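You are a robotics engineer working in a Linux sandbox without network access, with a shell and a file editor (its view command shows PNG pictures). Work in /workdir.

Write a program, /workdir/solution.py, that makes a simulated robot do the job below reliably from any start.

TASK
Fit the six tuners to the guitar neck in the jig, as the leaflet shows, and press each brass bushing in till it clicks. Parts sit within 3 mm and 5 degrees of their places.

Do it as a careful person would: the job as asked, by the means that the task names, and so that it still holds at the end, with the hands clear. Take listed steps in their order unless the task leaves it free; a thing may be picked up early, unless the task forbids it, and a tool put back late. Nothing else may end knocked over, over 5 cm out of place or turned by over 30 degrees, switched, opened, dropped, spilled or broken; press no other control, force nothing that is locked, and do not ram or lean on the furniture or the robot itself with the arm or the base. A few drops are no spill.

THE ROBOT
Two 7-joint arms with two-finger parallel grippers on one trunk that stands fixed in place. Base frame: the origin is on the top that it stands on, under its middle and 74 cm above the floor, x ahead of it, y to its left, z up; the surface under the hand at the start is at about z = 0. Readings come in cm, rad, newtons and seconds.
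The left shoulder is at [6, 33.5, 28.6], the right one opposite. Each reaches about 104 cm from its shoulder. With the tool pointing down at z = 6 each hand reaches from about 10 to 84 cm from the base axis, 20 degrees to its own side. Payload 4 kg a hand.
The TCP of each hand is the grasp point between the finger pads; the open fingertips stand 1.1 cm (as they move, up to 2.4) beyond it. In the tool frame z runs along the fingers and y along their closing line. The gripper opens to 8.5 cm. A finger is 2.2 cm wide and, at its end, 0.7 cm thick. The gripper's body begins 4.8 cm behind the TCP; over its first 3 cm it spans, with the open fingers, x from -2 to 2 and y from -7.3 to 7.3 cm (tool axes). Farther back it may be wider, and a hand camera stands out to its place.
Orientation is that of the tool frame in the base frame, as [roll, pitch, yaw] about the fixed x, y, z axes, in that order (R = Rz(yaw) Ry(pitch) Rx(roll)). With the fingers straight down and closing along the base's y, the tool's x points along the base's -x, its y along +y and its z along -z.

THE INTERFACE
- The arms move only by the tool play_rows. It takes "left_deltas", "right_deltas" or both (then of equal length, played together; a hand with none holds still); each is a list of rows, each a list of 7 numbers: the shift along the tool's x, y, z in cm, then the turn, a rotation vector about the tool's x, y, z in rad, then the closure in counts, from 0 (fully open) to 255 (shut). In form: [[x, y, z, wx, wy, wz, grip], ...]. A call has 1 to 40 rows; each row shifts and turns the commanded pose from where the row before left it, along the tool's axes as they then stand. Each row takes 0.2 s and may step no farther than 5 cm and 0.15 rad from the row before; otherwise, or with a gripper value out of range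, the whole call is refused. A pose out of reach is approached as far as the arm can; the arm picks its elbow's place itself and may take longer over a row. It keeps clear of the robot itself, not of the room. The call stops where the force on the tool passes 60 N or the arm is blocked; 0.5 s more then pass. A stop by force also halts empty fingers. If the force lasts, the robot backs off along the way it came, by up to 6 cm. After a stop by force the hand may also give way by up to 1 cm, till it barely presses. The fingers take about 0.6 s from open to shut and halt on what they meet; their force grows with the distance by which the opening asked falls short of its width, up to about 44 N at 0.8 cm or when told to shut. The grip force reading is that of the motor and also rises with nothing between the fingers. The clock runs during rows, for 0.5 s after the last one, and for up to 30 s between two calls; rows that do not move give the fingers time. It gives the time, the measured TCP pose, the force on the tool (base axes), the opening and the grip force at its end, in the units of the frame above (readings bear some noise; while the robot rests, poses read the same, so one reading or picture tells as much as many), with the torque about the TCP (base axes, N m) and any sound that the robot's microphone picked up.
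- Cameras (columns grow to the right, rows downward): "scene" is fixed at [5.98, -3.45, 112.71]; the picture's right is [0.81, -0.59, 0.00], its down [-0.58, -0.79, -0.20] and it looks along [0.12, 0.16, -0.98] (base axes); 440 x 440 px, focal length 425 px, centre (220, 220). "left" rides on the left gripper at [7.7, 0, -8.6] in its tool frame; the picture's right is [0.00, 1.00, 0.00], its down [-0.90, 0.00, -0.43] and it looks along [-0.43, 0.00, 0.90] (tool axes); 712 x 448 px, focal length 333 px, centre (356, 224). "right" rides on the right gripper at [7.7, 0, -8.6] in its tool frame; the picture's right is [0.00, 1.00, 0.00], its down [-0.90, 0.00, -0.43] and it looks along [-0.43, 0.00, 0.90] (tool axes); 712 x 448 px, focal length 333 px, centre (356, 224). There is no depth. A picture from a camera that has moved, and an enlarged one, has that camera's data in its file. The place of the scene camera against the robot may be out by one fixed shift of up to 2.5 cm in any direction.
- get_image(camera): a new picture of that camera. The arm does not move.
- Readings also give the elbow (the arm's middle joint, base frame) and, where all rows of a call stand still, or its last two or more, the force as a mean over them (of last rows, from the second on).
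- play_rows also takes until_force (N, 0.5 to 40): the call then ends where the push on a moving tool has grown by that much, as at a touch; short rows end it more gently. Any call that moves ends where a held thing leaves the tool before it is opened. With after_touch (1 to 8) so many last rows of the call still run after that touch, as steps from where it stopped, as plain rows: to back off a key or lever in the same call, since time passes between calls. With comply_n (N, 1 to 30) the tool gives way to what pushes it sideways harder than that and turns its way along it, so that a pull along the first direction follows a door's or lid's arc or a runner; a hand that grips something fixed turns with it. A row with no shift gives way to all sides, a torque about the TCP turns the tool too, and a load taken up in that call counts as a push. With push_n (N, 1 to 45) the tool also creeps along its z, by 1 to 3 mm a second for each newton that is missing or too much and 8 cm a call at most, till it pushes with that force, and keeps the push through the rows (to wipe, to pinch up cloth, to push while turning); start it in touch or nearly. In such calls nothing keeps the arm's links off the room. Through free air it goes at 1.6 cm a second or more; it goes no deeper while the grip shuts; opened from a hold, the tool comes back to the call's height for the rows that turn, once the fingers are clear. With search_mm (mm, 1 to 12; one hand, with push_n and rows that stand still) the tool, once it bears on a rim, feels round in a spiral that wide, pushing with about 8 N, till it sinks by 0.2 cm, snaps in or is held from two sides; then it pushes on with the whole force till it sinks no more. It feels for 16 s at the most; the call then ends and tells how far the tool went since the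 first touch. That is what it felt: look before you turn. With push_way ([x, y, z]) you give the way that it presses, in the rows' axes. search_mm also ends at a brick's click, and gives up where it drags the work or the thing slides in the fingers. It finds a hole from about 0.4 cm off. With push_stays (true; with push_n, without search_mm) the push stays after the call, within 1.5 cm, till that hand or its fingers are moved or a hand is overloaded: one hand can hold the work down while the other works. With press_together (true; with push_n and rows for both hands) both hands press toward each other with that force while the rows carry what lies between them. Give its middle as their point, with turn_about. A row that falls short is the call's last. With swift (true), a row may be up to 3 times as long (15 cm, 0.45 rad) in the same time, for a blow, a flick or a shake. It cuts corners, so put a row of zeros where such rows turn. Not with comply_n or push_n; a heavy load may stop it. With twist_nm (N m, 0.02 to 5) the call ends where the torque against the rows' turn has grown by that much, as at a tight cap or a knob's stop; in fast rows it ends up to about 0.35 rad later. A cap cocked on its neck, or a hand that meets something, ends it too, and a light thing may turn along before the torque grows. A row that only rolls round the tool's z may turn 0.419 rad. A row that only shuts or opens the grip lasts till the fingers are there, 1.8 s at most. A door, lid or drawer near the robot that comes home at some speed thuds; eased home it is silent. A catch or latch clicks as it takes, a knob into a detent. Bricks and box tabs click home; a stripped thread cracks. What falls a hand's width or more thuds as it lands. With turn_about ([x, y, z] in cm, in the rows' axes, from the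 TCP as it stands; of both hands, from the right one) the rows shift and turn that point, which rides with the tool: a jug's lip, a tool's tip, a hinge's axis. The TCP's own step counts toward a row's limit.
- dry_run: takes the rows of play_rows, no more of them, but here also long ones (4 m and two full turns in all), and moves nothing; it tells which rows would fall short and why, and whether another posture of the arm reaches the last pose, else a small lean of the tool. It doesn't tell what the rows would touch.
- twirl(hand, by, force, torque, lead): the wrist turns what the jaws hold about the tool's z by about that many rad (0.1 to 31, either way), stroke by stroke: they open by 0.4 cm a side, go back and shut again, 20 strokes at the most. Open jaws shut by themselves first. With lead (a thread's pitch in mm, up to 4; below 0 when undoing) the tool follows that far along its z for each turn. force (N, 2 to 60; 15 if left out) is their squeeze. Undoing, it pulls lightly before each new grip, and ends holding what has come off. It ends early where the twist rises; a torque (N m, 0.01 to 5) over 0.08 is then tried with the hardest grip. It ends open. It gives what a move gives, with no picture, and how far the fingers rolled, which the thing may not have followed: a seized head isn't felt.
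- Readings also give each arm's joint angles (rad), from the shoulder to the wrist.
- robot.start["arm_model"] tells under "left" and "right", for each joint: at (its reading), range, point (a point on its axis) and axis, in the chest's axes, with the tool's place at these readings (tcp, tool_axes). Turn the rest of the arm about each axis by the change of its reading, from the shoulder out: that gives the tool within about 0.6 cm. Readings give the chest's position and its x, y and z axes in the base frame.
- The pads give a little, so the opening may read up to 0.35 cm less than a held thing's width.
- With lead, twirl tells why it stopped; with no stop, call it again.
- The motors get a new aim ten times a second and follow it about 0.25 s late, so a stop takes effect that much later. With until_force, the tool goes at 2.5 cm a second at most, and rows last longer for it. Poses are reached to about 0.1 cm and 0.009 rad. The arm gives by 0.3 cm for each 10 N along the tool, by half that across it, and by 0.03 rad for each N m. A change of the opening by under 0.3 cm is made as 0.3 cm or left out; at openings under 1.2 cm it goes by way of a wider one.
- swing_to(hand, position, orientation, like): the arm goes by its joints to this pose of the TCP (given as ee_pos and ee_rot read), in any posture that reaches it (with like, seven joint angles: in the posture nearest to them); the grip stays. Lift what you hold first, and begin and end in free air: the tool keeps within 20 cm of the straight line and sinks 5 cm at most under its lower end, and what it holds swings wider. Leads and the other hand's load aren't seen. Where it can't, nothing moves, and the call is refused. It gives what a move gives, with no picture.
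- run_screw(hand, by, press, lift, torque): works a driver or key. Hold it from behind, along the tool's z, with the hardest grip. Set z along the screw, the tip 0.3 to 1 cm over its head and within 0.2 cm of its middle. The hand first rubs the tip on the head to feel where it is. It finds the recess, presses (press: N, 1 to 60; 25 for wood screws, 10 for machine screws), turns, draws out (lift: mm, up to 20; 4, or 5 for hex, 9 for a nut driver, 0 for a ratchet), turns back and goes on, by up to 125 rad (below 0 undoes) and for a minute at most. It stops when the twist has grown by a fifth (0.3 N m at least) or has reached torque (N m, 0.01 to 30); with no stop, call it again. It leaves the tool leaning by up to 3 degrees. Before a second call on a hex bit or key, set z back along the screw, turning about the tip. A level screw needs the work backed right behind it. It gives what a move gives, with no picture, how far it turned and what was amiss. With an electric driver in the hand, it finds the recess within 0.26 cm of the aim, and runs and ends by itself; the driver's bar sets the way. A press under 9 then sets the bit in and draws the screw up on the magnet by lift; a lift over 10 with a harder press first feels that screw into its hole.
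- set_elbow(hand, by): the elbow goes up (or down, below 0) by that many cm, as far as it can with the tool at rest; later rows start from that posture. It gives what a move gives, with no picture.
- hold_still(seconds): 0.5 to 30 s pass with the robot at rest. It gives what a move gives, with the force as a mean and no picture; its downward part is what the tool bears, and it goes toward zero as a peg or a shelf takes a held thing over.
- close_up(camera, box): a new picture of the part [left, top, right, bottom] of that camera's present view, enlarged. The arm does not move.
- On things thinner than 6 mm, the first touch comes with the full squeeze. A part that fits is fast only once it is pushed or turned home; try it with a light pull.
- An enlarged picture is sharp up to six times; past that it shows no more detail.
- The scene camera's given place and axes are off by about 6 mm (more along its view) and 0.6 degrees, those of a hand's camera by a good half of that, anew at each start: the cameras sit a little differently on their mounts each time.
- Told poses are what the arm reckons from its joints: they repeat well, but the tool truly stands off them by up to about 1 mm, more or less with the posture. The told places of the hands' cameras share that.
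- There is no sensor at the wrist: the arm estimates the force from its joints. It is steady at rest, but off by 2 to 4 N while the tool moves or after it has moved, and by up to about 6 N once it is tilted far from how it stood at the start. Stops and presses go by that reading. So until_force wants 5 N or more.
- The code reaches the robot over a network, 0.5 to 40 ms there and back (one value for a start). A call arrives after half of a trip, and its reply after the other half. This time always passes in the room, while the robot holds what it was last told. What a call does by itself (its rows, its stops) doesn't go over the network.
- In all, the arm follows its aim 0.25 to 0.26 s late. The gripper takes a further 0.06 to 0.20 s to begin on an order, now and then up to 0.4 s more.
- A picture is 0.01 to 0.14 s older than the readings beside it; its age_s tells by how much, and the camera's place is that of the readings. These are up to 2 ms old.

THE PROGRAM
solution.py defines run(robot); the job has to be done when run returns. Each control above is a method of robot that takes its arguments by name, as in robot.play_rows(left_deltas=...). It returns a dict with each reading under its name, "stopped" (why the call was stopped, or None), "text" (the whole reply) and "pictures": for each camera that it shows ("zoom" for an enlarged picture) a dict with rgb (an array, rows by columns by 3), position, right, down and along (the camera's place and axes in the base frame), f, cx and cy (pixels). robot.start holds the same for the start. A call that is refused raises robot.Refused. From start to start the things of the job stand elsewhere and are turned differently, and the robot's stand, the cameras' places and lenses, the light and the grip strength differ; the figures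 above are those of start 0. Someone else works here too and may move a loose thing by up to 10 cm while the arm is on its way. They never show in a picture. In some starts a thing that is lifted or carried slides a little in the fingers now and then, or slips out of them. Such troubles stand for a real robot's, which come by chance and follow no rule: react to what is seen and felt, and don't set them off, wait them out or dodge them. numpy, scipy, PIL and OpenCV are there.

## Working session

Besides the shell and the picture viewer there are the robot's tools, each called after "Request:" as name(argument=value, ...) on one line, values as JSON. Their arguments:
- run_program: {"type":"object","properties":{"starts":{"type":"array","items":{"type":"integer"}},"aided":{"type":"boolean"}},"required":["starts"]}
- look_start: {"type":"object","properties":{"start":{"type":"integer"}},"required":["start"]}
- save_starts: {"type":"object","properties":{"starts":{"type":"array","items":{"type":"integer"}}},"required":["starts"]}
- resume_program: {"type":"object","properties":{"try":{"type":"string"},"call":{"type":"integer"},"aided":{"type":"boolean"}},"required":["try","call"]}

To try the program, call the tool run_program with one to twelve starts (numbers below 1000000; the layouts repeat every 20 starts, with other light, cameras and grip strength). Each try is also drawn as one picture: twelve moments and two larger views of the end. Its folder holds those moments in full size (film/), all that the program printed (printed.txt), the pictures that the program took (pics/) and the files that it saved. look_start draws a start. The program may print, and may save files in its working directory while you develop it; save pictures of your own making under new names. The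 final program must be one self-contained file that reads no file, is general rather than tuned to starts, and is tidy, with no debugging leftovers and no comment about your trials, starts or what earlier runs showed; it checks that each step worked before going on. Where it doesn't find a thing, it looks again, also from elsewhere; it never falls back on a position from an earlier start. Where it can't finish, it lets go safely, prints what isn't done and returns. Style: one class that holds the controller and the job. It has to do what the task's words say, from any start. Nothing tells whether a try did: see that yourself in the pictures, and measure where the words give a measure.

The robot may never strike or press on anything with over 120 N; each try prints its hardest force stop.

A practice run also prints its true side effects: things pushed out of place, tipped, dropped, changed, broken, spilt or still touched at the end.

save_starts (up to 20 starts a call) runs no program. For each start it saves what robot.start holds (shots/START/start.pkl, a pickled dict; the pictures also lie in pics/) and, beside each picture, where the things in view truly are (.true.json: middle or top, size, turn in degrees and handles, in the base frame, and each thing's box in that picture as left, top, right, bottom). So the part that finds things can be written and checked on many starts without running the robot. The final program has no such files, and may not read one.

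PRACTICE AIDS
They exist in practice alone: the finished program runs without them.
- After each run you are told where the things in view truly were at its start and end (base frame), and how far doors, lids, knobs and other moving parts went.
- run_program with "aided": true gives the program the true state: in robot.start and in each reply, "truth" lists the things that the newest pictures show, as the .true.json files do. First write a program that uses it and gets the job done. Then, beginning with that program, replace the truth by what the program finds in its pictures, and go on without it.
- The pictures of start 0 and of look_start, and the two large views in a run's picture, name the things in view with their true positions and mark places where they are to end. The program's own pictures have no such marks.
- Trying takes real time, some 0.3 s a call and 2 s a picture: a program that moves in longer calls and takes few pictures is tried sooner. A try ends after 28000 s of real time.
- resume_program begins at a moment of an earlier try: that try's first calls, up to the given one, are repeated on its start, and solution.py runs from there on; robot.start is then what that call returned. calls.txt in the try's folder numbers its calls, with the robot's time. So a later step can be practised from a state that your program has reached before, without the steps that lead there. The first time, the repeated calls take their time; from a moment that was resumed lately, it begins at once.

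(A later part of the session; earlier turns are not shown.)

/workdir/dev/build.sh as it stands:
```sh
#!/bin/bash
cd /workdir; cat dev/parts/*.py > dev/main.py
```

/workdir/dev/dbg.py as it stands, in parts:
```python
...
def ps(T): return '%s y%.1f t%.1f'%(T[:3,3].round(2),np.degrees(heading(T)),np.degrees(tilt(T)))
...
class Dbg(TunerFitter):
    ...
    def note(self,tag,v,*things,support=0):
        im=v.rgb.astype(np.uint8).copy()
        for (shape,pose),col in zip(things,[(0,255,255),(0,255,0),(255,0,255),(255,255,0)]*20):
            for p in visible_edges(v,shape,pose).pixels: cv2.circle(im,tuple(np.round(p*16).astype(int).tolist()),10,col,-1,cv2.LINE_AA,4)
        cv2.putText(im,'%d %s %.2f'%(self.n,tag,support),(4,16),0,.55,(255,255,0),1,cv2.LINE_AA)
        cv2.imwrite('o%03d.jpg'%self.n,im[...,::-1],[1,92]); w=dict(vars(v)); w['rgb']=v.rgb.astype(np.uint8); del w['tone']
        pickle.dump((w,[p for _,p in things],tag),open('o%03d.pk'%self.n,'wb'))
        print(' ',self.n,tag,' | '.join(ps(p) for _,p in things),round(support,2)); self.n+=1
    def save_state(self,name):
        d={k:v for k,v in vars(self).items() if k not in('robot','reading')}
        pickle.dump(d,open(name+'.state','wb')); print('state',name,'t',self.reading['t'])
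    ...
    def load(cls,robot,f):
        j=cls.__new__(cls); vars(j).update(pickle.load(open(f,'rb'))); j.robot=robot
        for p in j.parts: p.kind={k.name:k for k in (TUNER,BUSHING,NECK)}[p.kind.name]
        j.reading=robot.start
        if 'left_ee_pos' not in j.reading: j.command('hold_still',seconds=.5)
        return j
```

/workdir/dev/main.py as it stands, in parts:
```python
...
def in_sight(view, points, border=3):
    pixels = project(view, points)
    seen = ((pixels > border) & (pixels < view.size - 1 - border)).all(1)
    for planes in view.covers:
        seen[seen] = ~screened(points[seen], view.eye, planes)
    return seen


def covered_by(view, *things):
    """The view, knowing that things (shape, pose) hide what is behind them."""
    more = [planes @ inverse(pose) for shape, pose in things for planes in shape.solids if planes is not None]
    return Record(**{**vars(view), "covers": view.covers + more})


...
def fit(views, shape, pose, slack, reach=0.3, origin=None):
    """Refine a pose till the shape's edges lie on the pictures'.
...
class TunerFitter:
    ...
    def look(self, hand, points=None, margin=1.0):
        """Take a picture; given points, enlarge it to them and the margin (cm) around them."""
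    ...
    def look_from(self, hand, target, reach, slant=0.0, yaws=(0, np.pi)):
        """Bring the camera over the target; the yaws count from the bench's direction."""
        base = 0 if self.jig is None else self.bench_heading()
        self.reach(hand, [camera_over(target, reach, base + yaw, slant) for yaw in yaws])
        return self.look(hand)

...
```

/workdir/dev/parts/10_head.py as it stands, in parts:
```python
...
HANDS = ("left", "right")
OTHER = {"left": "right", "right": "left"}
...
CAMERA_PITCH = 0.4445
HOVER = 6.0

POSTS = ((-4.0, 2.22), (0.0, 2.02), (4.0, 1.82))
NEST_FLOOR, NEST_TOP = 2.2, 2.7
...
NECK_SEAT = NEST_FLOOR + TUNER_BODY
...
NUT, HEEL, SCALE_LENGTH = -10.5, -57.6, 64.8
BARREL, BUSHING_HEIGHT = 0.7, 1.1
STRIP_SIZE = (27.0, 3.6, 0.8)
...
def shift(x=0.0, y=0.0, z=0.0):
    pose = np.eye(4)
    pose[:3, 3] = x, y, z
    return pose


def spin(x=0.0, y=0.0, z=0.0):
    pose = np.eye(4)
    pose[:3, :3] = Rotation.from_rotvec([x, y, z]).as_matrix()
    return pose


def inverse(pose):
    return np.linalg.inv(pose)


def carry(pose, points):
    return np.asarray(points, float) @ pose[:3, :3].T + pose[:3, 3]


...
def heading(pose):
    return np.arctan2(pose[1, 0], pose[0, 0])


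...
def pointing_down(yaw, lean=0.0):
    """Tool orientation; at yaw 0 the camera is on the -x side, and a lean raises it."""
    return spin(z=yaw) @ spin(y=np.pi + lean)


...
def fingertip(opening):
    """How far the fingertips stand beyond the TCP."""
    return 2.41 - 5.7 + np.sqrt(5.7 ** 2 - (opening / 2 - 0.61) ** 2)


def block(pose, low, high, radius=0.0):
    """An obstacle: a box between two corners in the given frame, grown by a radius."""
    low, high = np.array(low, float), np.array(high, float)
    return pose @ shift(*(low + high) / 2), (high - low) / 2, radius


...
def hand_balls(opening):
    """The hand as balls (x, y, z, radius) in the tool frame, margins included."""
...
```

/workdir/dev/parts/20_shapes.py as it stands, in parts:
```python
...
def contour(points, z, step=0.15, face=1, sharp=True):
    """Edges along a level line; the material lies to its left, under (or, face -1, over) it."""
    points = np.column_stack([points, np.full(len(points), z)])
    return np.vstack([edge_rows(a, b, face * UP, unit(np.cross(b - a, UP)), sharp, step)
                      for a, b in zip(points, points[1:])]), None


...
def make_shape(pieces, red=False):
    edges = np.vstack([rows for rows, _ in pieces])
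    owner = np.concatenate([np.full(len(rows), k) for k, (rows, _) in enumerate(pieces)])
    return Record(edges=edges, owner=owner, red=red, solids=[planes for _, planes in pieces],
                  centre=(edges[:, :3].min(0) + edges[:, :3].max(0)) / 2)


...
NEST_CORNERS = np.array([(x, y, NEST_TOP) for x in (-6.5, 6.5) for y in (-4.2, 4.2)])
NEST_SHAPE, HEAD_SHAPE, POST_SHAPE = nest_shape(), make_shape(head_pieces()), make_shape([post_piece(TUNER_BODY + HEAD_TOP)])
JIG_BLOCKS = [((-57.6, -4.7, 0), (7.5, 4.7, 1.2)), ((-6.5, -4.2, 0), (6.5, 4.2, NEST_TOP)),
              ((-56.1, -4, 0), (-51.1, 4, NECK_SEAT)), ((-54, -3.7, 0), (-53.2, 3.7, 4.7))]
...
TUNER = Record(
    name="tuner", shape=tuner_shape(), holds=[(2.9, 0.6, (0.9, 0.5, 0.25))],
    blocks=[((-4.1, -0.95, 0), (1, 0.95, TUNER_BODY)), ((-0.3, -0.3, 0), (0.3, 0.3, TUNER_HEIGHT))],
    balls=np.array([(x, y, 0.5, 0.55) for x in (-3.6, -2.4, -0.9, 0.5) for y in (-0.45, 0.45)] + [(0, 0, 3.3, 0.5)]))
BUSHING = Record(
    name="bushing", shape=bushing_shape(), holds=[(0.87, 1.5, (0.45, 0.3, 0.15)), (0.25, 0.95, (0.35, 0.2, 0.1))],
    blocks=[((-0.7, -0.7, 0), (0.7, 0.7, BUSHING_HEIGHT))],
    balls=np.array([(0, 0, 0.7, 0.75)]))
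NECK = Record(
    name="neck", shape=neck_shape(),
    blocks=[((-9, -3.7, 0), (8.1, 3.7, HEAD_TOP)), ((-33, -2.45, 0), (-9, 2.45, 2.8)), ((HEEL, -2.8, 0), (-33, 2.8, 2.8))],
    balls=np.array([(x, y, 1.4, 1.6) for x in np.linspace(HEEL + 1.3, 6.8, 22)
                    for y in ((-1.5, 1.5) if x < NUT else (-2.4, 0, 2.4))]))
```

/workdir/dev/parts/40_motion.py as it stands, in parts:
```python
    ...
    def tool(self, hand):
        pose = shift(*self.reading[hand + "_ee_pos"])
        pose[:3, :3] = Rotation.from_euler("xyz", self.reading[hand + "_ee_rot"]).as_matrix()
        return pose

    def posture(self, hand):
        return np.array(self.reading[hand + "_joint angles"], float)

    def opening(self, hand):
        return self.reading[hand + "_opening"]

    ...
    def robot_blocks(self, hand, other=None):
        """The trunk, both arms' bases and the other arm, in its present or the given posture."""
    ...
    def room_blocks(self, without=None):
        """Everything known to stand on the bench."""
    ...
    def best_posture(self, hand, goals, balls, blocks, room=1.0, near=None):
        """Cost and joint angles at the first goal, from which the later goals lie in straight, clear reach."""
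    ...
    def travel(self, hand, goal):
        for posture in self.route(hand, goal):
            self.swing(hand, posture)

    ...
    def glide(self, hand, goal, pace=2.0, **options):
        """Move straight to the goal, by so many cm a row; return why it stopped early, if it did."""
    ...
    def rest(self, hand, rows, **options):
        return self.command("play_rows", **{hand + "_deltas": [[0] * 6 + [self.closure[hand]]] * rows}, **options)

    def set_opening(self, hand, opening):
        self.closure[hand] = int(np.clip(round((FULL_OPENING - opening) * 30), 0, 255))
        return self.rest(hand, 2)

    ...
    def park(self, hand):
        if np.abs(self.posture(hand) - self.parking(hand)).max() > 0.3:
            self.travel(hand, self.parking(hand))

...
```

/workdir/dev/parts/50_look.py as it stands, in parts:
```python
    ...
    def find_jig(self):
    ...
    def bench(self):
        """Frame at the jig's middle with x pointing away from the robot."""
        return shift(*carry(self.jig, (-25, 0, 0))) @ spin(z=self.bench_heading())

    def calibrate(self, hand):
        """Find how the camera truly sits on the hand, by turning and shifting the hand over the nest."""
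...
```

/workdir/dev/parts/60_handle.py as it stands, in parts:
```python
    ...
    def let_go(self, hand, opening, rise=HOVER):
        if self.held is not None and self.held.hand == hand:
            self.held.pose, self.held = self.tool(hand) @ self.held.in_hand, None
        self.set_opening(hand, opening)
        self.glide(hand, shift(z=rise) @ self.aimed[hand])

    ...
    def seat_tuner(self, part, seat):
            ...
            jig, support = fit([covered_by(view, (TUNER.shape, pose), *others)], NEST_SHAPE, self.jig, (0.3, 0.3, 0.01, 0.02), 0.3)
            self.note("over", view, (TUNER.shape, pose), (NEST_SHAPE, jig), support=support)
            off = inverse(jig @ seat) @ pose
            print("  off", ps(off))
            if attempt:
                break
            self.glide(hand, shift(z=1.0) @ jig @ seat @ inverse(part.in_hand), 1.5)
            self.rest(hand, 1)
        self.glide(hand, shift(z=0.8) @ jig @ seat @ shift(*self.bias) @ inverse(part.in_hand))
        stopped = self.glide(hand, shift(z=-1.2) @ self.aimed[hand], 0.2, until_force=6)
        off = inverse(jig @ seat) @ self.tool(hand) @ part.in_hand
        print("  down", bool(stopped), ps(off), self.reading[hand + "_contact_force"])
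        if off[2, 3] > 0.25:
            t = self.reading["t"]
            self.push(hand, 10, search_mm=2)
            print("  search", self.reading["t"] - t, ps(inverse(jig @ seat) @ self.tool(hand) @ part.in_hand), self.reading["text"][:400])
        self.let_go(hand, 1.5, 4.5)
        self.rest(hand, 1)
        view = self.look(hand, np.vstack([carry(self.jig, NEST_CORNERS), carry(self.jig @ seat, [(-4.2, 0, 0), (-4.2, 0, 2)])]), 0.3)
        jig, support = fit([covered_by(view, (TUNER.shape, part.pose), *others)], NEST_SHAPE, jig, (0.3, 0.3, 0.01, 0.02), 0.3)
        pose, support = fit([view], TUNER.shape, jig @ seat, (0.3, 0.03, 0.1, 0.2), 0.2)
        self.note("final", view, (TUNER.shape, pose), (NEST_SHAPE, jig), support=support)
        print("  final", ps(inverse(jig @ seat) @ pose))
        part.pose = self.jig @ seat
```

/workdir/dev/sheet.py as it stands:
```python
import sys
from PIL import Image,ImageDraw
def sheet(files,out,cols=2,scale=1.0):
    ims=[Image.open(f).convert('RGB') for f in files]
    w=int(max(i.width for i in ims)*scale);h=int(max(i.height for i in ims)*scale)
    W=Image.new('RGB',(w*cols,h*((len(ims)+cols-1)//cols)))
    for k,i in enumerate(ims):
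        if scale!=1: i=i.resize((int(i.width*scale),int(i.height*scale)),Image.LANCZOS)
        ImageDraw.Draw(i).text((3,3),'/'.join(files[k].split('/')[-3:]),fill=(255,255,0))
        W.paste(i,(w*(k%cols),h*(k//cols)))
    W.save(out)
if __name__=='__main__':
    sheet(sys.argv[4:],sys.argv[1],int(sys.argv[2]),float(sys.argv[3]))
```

View /workdir/pics/a.png

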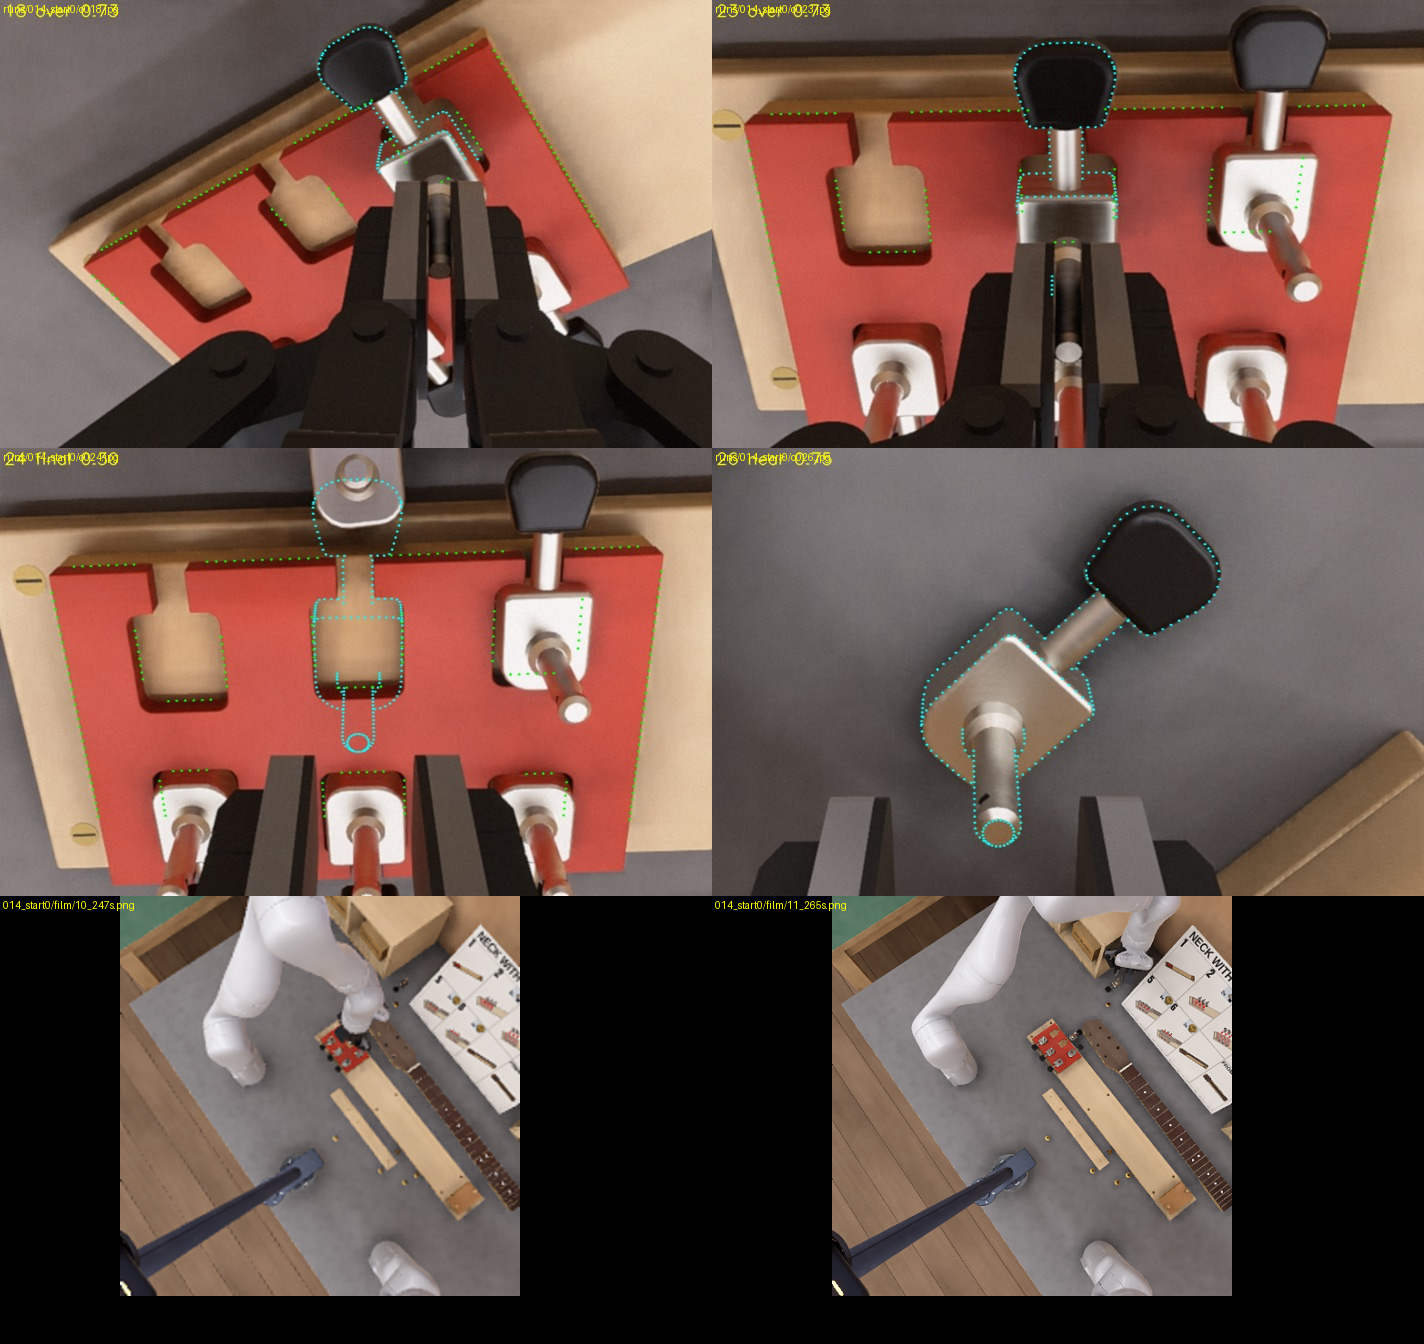

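```bash
cd /workdir
cd dev; python - <<'E'
p='parts/20_shapes.py'; s=open(p).read()
s=s.replace("JIG_BLOCKS = [","JIG_SHAPE = make_shape([contour([(7.5, -4.7), (7.5, 4.7), (HEEL, 4.7), (HEEL, -4.7), (7.5, -4.7)], 1.2, 0.6)])\nJIG_BLOCKS = [")
open(p,'w').write(s)
p='parts/10_head.py'; s=open(p).read()
s=s.replace('HOVER = 6.0\n','HOVER = 6.0\nPROBES = ((0, 0), (0, 0), (1, 0), (0, 1), (0, -1), (-1, 0), (1, 1), (1, -1), (-1, 1), (-1, -1), (2, 0), (0, 2), (0, -2), (-2, 0))\n')
s=s.replace("BARREL, BUSHING","NECK_BALANCE = -27.0\nBARREL, BUSHING")
open(p,'w').write(s)
p='parts/60_handle.py'; s=open(p).read()
a=s.index('        self.glide(hand, shift(z=0.8) @ jig @ seat'); b=s.index('        self.let_go(hand, 1.5, 4.5)')
s=s[:a]+'''        for probe in PROBES:
            self.glide(hand, shift(z=0.8) @ jig @ seat @ shift(*0.05 * np.array(probe)) @ inverse(part.in_hand))
            stopped = self.glide(hand, shift(z=-1.3) @ self.aimed[hand], 0.15, until_force=6)
            off = inverse(jig @ seat) @ self.tool(hand) @ part.in_hand
            print("  down", probe, bool(stopped), ps(off))
            if off[2, 3] < 0.15:
                break
'''+s[b:]
open(p,'w').write(s)
E
cat > parts/65_neck.py <<'E'
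    def seat_neck(self, neck):
        holder = max(HANDS, key=lambda hand: np.linalg.norm(self.arms[hand].joints[1] - self.jig[:3, 3]))
        watcher = OTHER[holder]
        self.park(watcher)
        self.set_opening(holder, 6.8)
        blocks = self.room_blocks(without=neck) + self.robot_blocks(holder)
        options = []
        for yaw in (0, np.pi):
            grip = shift(NECK_BALANCE, 0, 0.9 + fingertip(4.7)) @ pointing_down(yaw)
            start = self.best_posture(holder, [shift(z=HOVER) @ neck.pose @ grip, neck.pose @ grip], hand_balls(6.8), blocks)
            end = self.best_posture(holder, [shift(z=8) @ self.jig @ grip, shift(z=NECK_SEAT) @ self.jig @ grip], hand_balls(6.8), blocks)
            if start and end:
                options.append((start[0] + end[0] + 0.3 * np.abs(start[1] - end[1]).max(), grip, start[1], end[1]))
        _, grip, start, end = min(options, key=lambda option: option[0])
        self.travel(holder, start)
        view = self.look(holder)
        neck.pose, support = fit([view], NECK.shape, neck.pose, (0.5, 0.1, 0.002, 0.02), 0.5)
        self.note("neck", view, (NECK.shape, neck.pose), support=support)
        self.glide(holder, neck.pose @ grip @ shift(z=-3))
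        print(self.glide(holder, neck.pose @ grip, 1.0, until_force=8))
        self.set_opening(holder, 0)
        self.rest(holder, 3)
        print("grip", self.opening(holder), self.reading[holder + "_contact_force"], self.reading[holder + "_torque"])
        neck.hand, neck.in_hand, self.held = holder, inverse(self.tool(holder)) @ neck.pose, neck
        self.glide(holder, shift(z=8) @ self.aimed[holder], 1.0)
        self.rest(holder, 3)
        print("lifted", self.opening(holder), self.reading[holder + "_contact_force"], self.reading[holder + "_torque"], ps(self.tool(holder)))
        self.look_from(watcher, carry(self.jig, (0, 0, 7)), 25, yaws=(0, np.pi))
        wide, close = self.look(watcher), self.look(watcher, carry(self.jig, NEST_CORNERS), 1.5)
        tuners = [(TUNER.shape, part.pose) for part in self.parts if part.kind is TUNER]
        nest, support = fit([covered_by(close, *tuners)], NEST_SHAPE, self.jig, (0.3, 0.3, 0.003, 0.02), 0.3)
        board, support2 = fit([wide], JIG_SHAPE, nest, (0.3, 0.1, 0.002, 0.02), 0.3)
        self.note("jig", wide, (NEST_SHAPE, nest), (JIG_SHAPE, board), support=support2)
        posts = [fit([close], TUNER.shape, nest @ inverse(self.jig) @ pose, (0.1, 0.02, 0.01, 0.03), 0.15) for _, pose in tuners]
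        self.note("posts", close, *[(TUNER.shape, pose) for pose, _ in posts], support=min(s for _, s in posts))
        jig = shift(*nest[:3, 3]) @ spin(z=heading(board))
        self.travel(holder, end)
        for height in (6.8, 6.8, 5.2, 4.0, None):
            wide = self.look(watcher)
            close = self.look(watcher, carry(self.tool(holder) @ neck.in_hand, HEAD_SHAPE.edges[:, :3]), 1.5)
            pose, support = fit([wide, close], NECK.shape, self.tool(holder) @ neck.in_hand, (0.3, 0.2, 0.03, 0.02), 0.6)
            self.note("wide", wide, (NECK.shape, inverse(jig) @ jig @ pose), support=support)
            self.note("close", close, (NECK.shape, pose), support=support)
            print("  held", ps(inverse(self.tool(holder) @ neck.in_hand) @ pose), "head", ps(inverse(jig) @ pose), "heel", carry(inverse(jig) @ pose, (-53.6, 0, 0)))
            if height is None:
                break
            if height > 6:
                neck.in_hand = inverse(self.tool(holder)) @ pose
            print(self.glide(holder, shift(z=height) @ jig @ inverse(neck.in_hand), 0.5))
            self.rest(holder, 3)
            print(self.reading[holder + "_contact_force"], self.reading[holder + "_torque"])
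        print(self.glide(holder, shift(z=-1.6) @ self.aimed[holder], 0.15, until_force=8), ps(inverse(jig) @ self.tool(holder) @ neck.in_hand))
        self.let_go(holder, 6.5)
        wide = self.look(watcher)
        close = self.look(watcher, carry(neck.pose, HEAD_SHAPE.edges[:, :3]), 1.5)
        pose, support = fit([wide, close], NECK.shape, jig @ shift(z=NECK_SEAT), (0.3, 0.3, 0.03, 0.02), 0.4)
        self.note("close", close, (NECK.shape, pose), support=support)
        print("final head", ps(inverse(jig) @ pose), "heel", carry(inverse(jig) @ pose, (-53.6, 0, 0)))
        neck.pose = self.jig @ shift(z=NECK_SEAT)

E
cd ..; dev/build.sh; grep -n "203.7\|203\.[0-9] s" runs/014_start0/calls.txt; cat > solution.py <<'E'
import sys
sys.path.insert(0,'/workdir/dev')
from dbg import *
def run(robot):
    j=Dbg.load(robot,'/workdir/runs/014_start0/tuners.state'); j.aimed={h:j.tool(h) for h in HANDS}
    j.furniture[2]=block(np.eye(4),(56.5,32,0),(90,72,17))
    j.parts[4].pose=shift(42.8,51)@spin(z=np.radians(99))@shift(1.6)
    seats=[shift(x,side*y,NEST_FLOOR)@spin(z=-side*np.pi/2) for side in (1,-1) for x,y in POSTS]
    for p,seat in list(zip(j.parts,seats))[4:]: j.seat_tuner(p,seat)
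    j.save_state('tuners')
    j.seat_neck(j.parts[6])
    j.save_state('neck')
E
```

```text
112:112 203.0 s play_rows
113:113 203.7 s play_rows
114:114 203.8 s close_up
```

Request:
resume_program(try="014_start0", call=113)

```text
start 0: the program crashed; ended at 220 s after 10 calls; force stops 0; side effects: none; picture: runs/015_start0/film.png
truly, at the start (base frame, cm): fretted guitar neck middle [44.2, -10.2, 1.4], turned -92.0 degrees; tuner middle [47.7, 37.3, 1.9], turned -159.0 degrees; tuner middle [26.2, 37.3, 1.9], turned 131.0 degrees; tuner middle [38.1, 39.3, 1.9], turned 45.0 degrees; tuner middle [58.3, 26.9, 1.9], turned -90.0 degrees; tuner middle [38.9, 31.6, 1.9], turned 60.0 degrees; tuner middle [42.8, 51.0, 1.9], turned 9.0 degrees; brass bushing middle [53.4, 22.9, 0.6], turned 84.0 degrees; brass bushing middle [26.1, -20.3, 0.6], turned 69.0 degrees; brass bushing middle [26.0, -12.1, 0.7], turned 88.0 degrees; fret wire carton middle [65.2, 60.0, 4.2], turned -88.0 degrees; nut blanks carton middle [65.2, 42.0, 4.2], turned -93.0 degrees; leaflet middle [66.2, -0.3, 13.3], turned -91.0 degrees
truly, at the end (base frame, cm): fretted guitar neck middle [44.2, -10.2, 1.4], turned -92.0 degrees; tuner middle [36.0, 17.0, 3.9], turned 90.0 degrees; tuner middle [28.5, 16.9, 3.9], turned -90.0 degrees; tuner middle [28.6, 21.0, 3.9], turned -90.0 degrees; tuner middle [58.3, 26.9, 1.9], turned -90.0 degrees; tuner middle [28.8, 25.0, 3.9], turned -89.0 degrees; tuner middle [38.2, 48.1, 1.0], turned -140.0 degrees; nut blanks carton middle [65.2, 42.0, 4.2], turned -93.0 degrees; fret wire carton middle [65.2, 60.0, 4.2], turned -88.0 degrees
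plan left 0.63 [-0.   0.   4.4] y0.0 t0.0 [-0.47  0.52  0.03  1.91 -0.03  0.71  1.93] [ 0.44  0.29  0.06  2.22 -0.03  0.63 -0.37]
  27 hover [42.51 52.62 -0.02] y98.7 t0.1 0.83
  28 near [42.48 52.66 -0.02] y98.8 t0.1 0.83
grip 0.6 42.0 [ 0.02 -0.04  0.01] y-0.2 t0.2
Traceback (most recent call last):
  File "solution.py", line 9, in run
    for p,seat in list(zip(j.parts,seats))[4:]: j.seat_tuner(p,seat)
                                                ~~~~~~~~~~~~^^^^^^^^
  File "/workdir/dev/main.py", line 1016, in seat_tuner
    self.travel(hand, plan.end)
    ~~~~~~~~~~~^^^^^^^^^^^^^^^^
  File "/workdir/dev/main.py", line 780, in travel
    self.swing(hand, posture)
    ~~~~~~~~~~^^^^^^^^^^^^^^^
  File "/workdir/dev/main.py", line 776, in swing
    raise Setback(stopped)
main.Setback: stopped (left hand): the held thing left the tool; the commanded pose is now the measured one
```

```bash
cd /workdir; grep -v -E "hover|near|over " runs/015_start0/printed.txt | cut -c1-220 | head -30
```

```text
plan left 0.63 [-0.   0.   4.4] y0.0 t0.0 [-0.47  0.52  0.03  1.91 -0.03  0.71  1.93] [ 0.44  0.29  0.06  2.22 -0.03  0.63 -0.37]
grip 0.6 42.0 [ 0.02 -0.04  0.01] y-0.2 t0.2
Traceback (most recent call last):
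  File "solution.py", line 9, in run
    for p,seat in list(zip(j.parts,seats))[4:]: j.seat_tuner(p,seat)
                                                ~~~~~~~~~~~~^^^^^^^^
  File "/workdir/dev/main.py", line 1016, in seat_tuner
    self.travel(hand, plan.end)
    ~~~~~~~~~~~^^^^^^^^^^^^^^^^
  File "/workdir/dev/main.py", line 780, in travel
    self.swing(hand, posture)
    ~~~~~~~~~~^^^^^^^^^^^^^^^
  File "/workdir/dev/main.py", line 776, in swing
    raise Setback(stopped)
main.Setback: stopped (left hand): the held thing left the tool; the commanded pose is now the measured one
```

```bash
cd /workdir; tail -12 runs/015_start0/calls.txt
```

```text
112 203.0 s play_rows
113 203.7 s play_rows
114 205.5 s play_rows
115 211.8 s swing_to
116 211.8 s close_up
117 212.9 s play_rows
118 213.6 s play_rows
119 213.6 s close_up
120 215.2 s play_rows
121 216.5 s play_rows
122 217.7 s play_rows
123 220.3 s swing_to
```

Request:
resume_program(try="014_start0", call=123)

```text
start 0: the program crashed; ended at 232 s after 10 calls; force stops 0; side effects: none; picture: runs/016_start0/film.png
truly, at the start (base frame, cm): fretted guitar neck middle [44.2, -10.2, 1.4], turned -92.0 degrees; tuner middle [47.7, 37.3, 1.9], turned -159.0 degrees; tuner middle [26.2, 37.3, 1.9], turned 131.0 degrees; tuner middle [38.1, 39.3, 1.9], turned 45.0 degrees; tuner middle [58.3, 26.9, 1.9], turned -90.0 degrees; tuner middle [38.9, 31.6, 1.9], turned 60.0 degrees; tuner middle [42.8, 51.0, 1.9], turned 9.0 degrees; brass bushing middle [53.4, 22.9, 0.6], turned 84.0 degrees; brass bushing middle [26.1, -20.3, 0.6], turned 69.0 degrees; brass bushing middle [26.0, -12.1, 0.7], turned 88.0 degrees; fret wire carton middle [65.2, 60.0, 4.2], turned -88.0 degrees; nut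 blanks carton middle [65.2, 42.0, 4.2], turned -93.0 degrees; leaflet middle [66.2, -0.3, 13.3], turned -91.0 degrees
truly, at the end (base frame, cm): fretted guitar neck middle [44.2, -10.2, 1.4], turned -92.0 degrees; tuner middle [36.0, 17.0, 3.9], turned 90.0 degrees; tuner middle [28.5, 16.9, 3.9], turned -90.0 degrees; tuner middle [28.6, 21.0, 3.9], turned -90.0 degrees; tuner middle [58.3, 26.9, 1.9], turned -90.0 degrees; tuner middle [28.8, 25.0, 3.9], turned -89.0 degrees; tuner middle [38.9, 32.9, 1.9], turned 31.0 degrees; brass bushing middle [14.2, 1.5, 0.6], turned -88.0 degrees; nut blanks carton middle [65.2, 42.0, 4.2], turned -93.0 degrees; leaflet middle [66.2, -0.3, 13.3], turned -91.0 degrees
plan left 0.64 [-0.   0.   4.4] y0.0 t0.0 [-0.47  0.52  0.03  1.91 -0.03  0.71  1.93] [ 0.44  0.29  0.06  2.22 -0.03  0.63 -0.37]
  27 hover [43.18 52.77 -0.02] y92.2 t0.2 0.83
  28 near [43.14 52.8  -0.02] y92.2 t0.3 0.84
grip 0.6 42.2 [-0.01  0.02 -0.01] y-0.2 t0.3
Traceback (most recent call last):
  File "solution.py", line 9, in run
    for p,seat in list(zip(j.parts,seats))[4:]: j.seat_tuner(p,seat)
                                                ~~~~~~~~~~~~^^^^^^^^
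  File "/workdir/dev/main.py", line 1016, in seat_tuner
    self.travel(hand, plan.end)
    ~~~~~~~~~~~^^^^^^^^^^^^^^^^
  File "/workdir/dev/main.py", line 780, in travel
    self.swing(hand, posture)
    ~~~~~~~~~~^^^^^^^^^^^^^^^
  File "/workdir/dev/main.py", line 776, in swing
    raise Setback(stopped)
main.Setback: stopped (left hand): the held thing left the tool; the commanded pose is now the measured one
```

```bash
cd /workdir; tail -1 runs/016_start0/calls.txt; sed -i 's/shift(42.8,51)@spin(z=np.radians(99))/shift(38.9,32.9)@spin(z=np.radians(121))/' solution.py
```

```text
133 231.8 s swing_to
```

Request:
resume_program(try="016_start0", call=133)

```text
start 0: the program crashed; ended at 241 s after 3 calls; force stops 0; side effects: none; picture: runs/017_start0/film.png
truly, at the start (base frame, cm): fretted guitar neck middle [44.2, -10.2, 1.4], turned -92.0 degrees; tuner middle [47.7, 37.3, 1.9], turned -159.0 degrees; tuner middle [26.2, 37.3, 1.9], turned 131.0 degrees; tuner middle [38.1, 39.3, 1.9], turned 45.0 degrees; tuner middle [58.3, 26.9, 1.9], turned -90.0 degrees; tuner middle [38.9, 31.6, 1.9], turned 60.0 degrees; tuner middle [42.8, 51.0, 1.9], turned 9.0 degrees; brass bushing middle [53.4, 22.9, 0.6], turned 84.0 degrees; brass bushing middle [26.1, -20.3, 0.6], turned 69.0 degrees; brass bushing middle [26.0, -12.1, 0.7], turned 88.0 degrees; fret wire carton middle [65.2, 60.0, 4.2], turned -88.0 degrees; nut blanks carton middle [65.2, 42.0, 4.2], turned -93.0 degrees; leaflet middle [66.2, -0.3, 13.3], turned -91.0 degrees
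truly, at the end (base frame, cm): fretted guitar neck middle [44.2, -10.2, 1.4], turned -92.0 degrees; tuner middle [36.0, 17.0, 3.9], turned 90.0 degrees; tuner middle [28.5, 16.9, 3.9], turned -90.0 degrees; tuner middle [28.6, 21.0, 3.9], turned -90.0 degrees; tuner middle [58.3, 26.9, 1.9], turned -90.0 degrees; tuner middle [28.8, 25.0, 3.9], turned -89.0 degrees; tuner middle [34.9, 20.2, 3.2], turned -101.0 degrees; nut blanks carton middle [65.2, 42.0, 4.2], turned -93.0 degrees; fret wire carton middle [65.2, 60.0, 4.2], turned -88.0 degrees; leaflet middle [66.2, -0.3, 13.3], turned -91.0 degrees
plan left 0.41 [-0.   0.   4.4] y0.0 t0.0 [-0.01  0.37  0.05  2.21 -0.03  0.57  1.11] [ 0.44  0.29  0.06  2.22 -0.03  0.63 -0.37]
  27 hover [38.44 34.01  0.  ] y121.2 t0.5 0.02
Traceback (most recent call last):
  File "solution.py", line 9, in run
    for p,seat in list(zip(j.parts,seats))[4:]: j.seat_tuner(p,seat)
                                                ~~~~~~~~~~~~^^^^^^^^
  File "/workdir/dev/main.py", line 1015, in seat_tuner
    self.take(part, plan)
    ~~~~~~~~~^^^^^^^^^^^^
  File "/workdir/dev/main.py", line 978, in take
    raise Setback(f"the {part.kind.name} is not where it was")
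main.Setback: the tuner is not where it was
```

```bash
cd /workdir; grep -v -E "hover|near|over " runs/017_start0/printed.txt | cut -c1-220 | head -24
```

```text
plan left 0.41 [-0.   0.   4.4] y0.0 t0.0 [-0.01  0.37  0.05  2.21 -0.03  0.57  1.11] [ 0.44  0.29  0.06  2.22 -0.03  0.63 -0.37]
Traceback (most recent call last):
  File "solution.py", line 9, in run
    for p,seat in list(zip(j.parts,seats))[4:]: j.seat_tuner(p,seat)
                                                ~~~~~~~~~~~~^^^^^^^^
  File "/workdir/dev/main.py", line 1015, in seat_tuner
    self.take(part, plan)
    ~~~~~~~~~^^^^^^^^^^^^
  File "/workdir/dev/main.py", line 978, in take
    raise Setback(f"the {part.kind.name} is not where it was")
main.Setback: the tuner is not where it was
```

```bash
cd /workdir; tail -8 runs/017_start0/calls.txt; cat > solution.py <<'E'
import sys
sys.path.insert(0,'/workdir/dev')
from dbg import *
def run(robot):
    j=Dbg.load(robot,'/workdir/runs/014_start0/tuners.state'); j.aimed={h:j.tool(h) for h in HANDS}
    j.furniture[2]=block(np.eye(4),(56.5,32,0),(90,72,17))
    print(j.reading['text'][-600:])
    j.set_opening('left',6)
    v=j.look_from('left',(36,30,0),35,yaws=(1,2))
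    j.note('a',v); j.note('b',j.look('left',carry(j.jig,NEST_CORNERS),1))
E
```

```text
129 222.9 s close_up
130 224.5 s play_rows
131 225.8 s play_rows
132 227.0 s play_rows
133 234.6 s swing_to
134 236.4 s play_rows
135 241.4 s swing_to
136 241.4 s close_up
```

Request:
resume_program(try="017_start0", call=136)

```text
start 0: the program ran to its end; ended at 248 s after 4 calls; force stops 0; side effects: none; picture: runs/018_start0/film.png
truly, at the start (base frame, cm): fretted guitar neck middle [44.2, -10.2, 1.4], turned -92.0 degrees; tuner middle [47.7, 37.3, 1.9], turned -159.0 degrees; tuner middle [26.2, 37.3, 1.9], turned 131.0 degrees; tuner middle [38.1, 39.3, 1.9], turned 45.0 degrees; tuner middle [58.3, 26.9, 1.9], turned -90.0 degrees; tuner middle [38.9, 31.6, 1.9], turned 60.0 degrees; tuner middle [42.8, 51.0, 1.9], turned 9.0 degrees; brass bushing middle [53.4, 22.9, 0.6], turned 84.0 degrees; brass bushing middle [26.1, -20.3, 0.6], turned 69.0 degrees; brass bushing middle [26.0, -12.1, 0.7], turned 88.0 degrees; fret wire carton middle [65.2, 60.0, 4.2], turned -88.0 degrees; nut blanks carton middle [65.2, 42.0, 4.2], turned -93.0 degrees; leaflet middle [66.2, -0.3, 13.3], turned -91.0 degrees
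truly, at the end (base frame, cm): fretted guitar neck middle [44.2, -10.2, 1.4], turned -92.0 degrees; tuner middle [36.0, 17.0, 3.9], turned 90.0 degrees; tuner middle [28.5, 16.9, 3.9], turned -90.0 degrees; tuner middle [28.6, 21.0, 3.9], turned -90.0 degrees; tuner middle [58.3, 26.9, 1.9], turned -90.0 degrees; tuner middle [28.8, 25.0, 3.9], turned -89.0 degrees; tuner middle [34.9, 20.2, 3.2], turned -101.0 degrees; brass bushing middle [53.4, 22.9, 0.6], turned 84.0 degrees; nut blanks carton middle [65.2, 42.0, 4.2], turned -93.0 degrees
3.00 times; it has an f, cx and cy of its own
  27 a  0
  28 b  0
```

```bash
cd /workdir; d=runs/018_start0; python dev/sheet.py pics/a.png 2 1 $d/o*.jpg
```

```text
(no output)
```

View /workdir/pics/a.png

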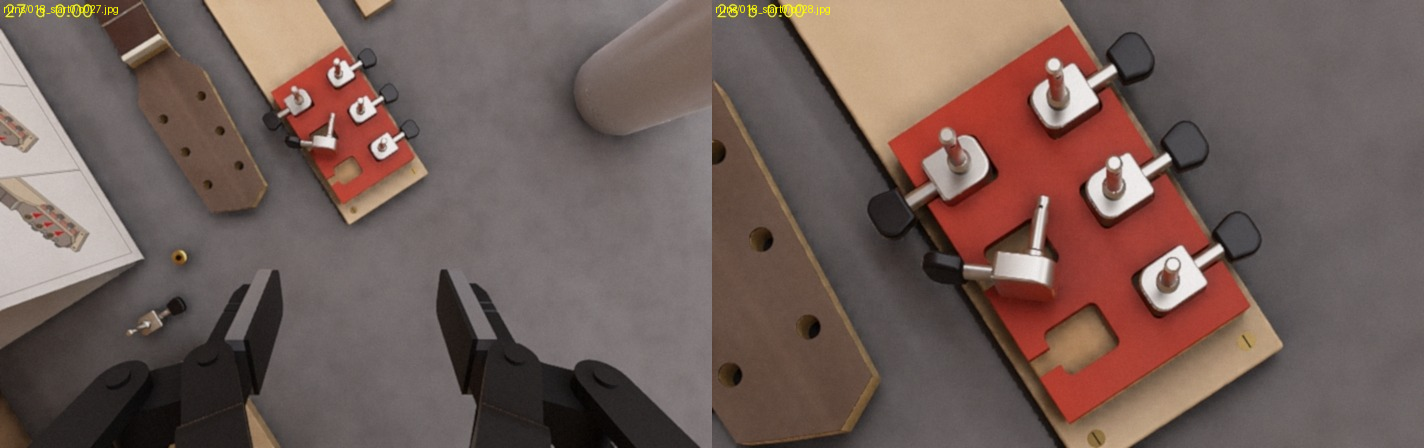

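```bash
cd /workdir
python - <<'E'
p='dev/parts/50_look.py'; s=open(p).read()
import re
s=re.sub(r'\n +print\("jig".*','',s); s=re.sub(r'\n +print\("cal".*','',s)
open(p,'w').write(s)
E
dev/build.sh; cat > solution.py <<'E'
import sys
sys.path.insert(0,'/workdir/dev')
from dbg import *
def dump(v):
    w=dict(vars(v)); w['rgb']=v.rgb.astype(np.uint8); del w['tone']; return w
def run(robot):
    j=Dbg(robot)
    j.find_jig()
    B=j.bench()
    j.furniture=[block(B,(18,-150,0),(60,150,27)),block(B,(40,-150,0),(60,150,200)),block(np.eye(4),(-200,-200,0),(200,200,6))]
    out=[]; seen=[]
    for hand,ys in (('left',32),('right',-10)):
        j.calibrate(hand); B=j.bench()
        for k,(x,y,sl,yaws) in enumerate(((-14,ys,0,(0,np.pi,.3,-.3,2.8,-2.8)),(16,ys,-.35,(np.pi,2.85,-2.85)))):
            try:
                v=j.look_from(hand,carry(B,(x,y,0)),55,sl,yaws)
            except Setback as e: print('view',hand,k,e); continue
            truth=robot.get_image(camera=hand).get('truth')
            things=truth['things'] if isinstance(truth,dict) else truth
            zooms=[]
            for t in things:
                c=np.array(t['centre'])
                if t['name'] in('tuner','brass bushing') and in_sight(v,c[None],25)[0] and not any(np.linalg.norm(c-s)<1 for s in seen):
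                    seen.append(c); zooms.append((t,dump(j.look(hand,c[None],3.5))))
            out.append(dict(hand=hand,k=k,view=dump(v),things=things,zooms=zooms,posture=j.posture(hand),other=j.posture(OTHER[hand])))
    pickle.dump((out,j.jig,j.mount,j.arms),open('survey.pk','wb'))
    print(len(seen),'parts',ps(j.jig))
E
```

```text
(no output)
```

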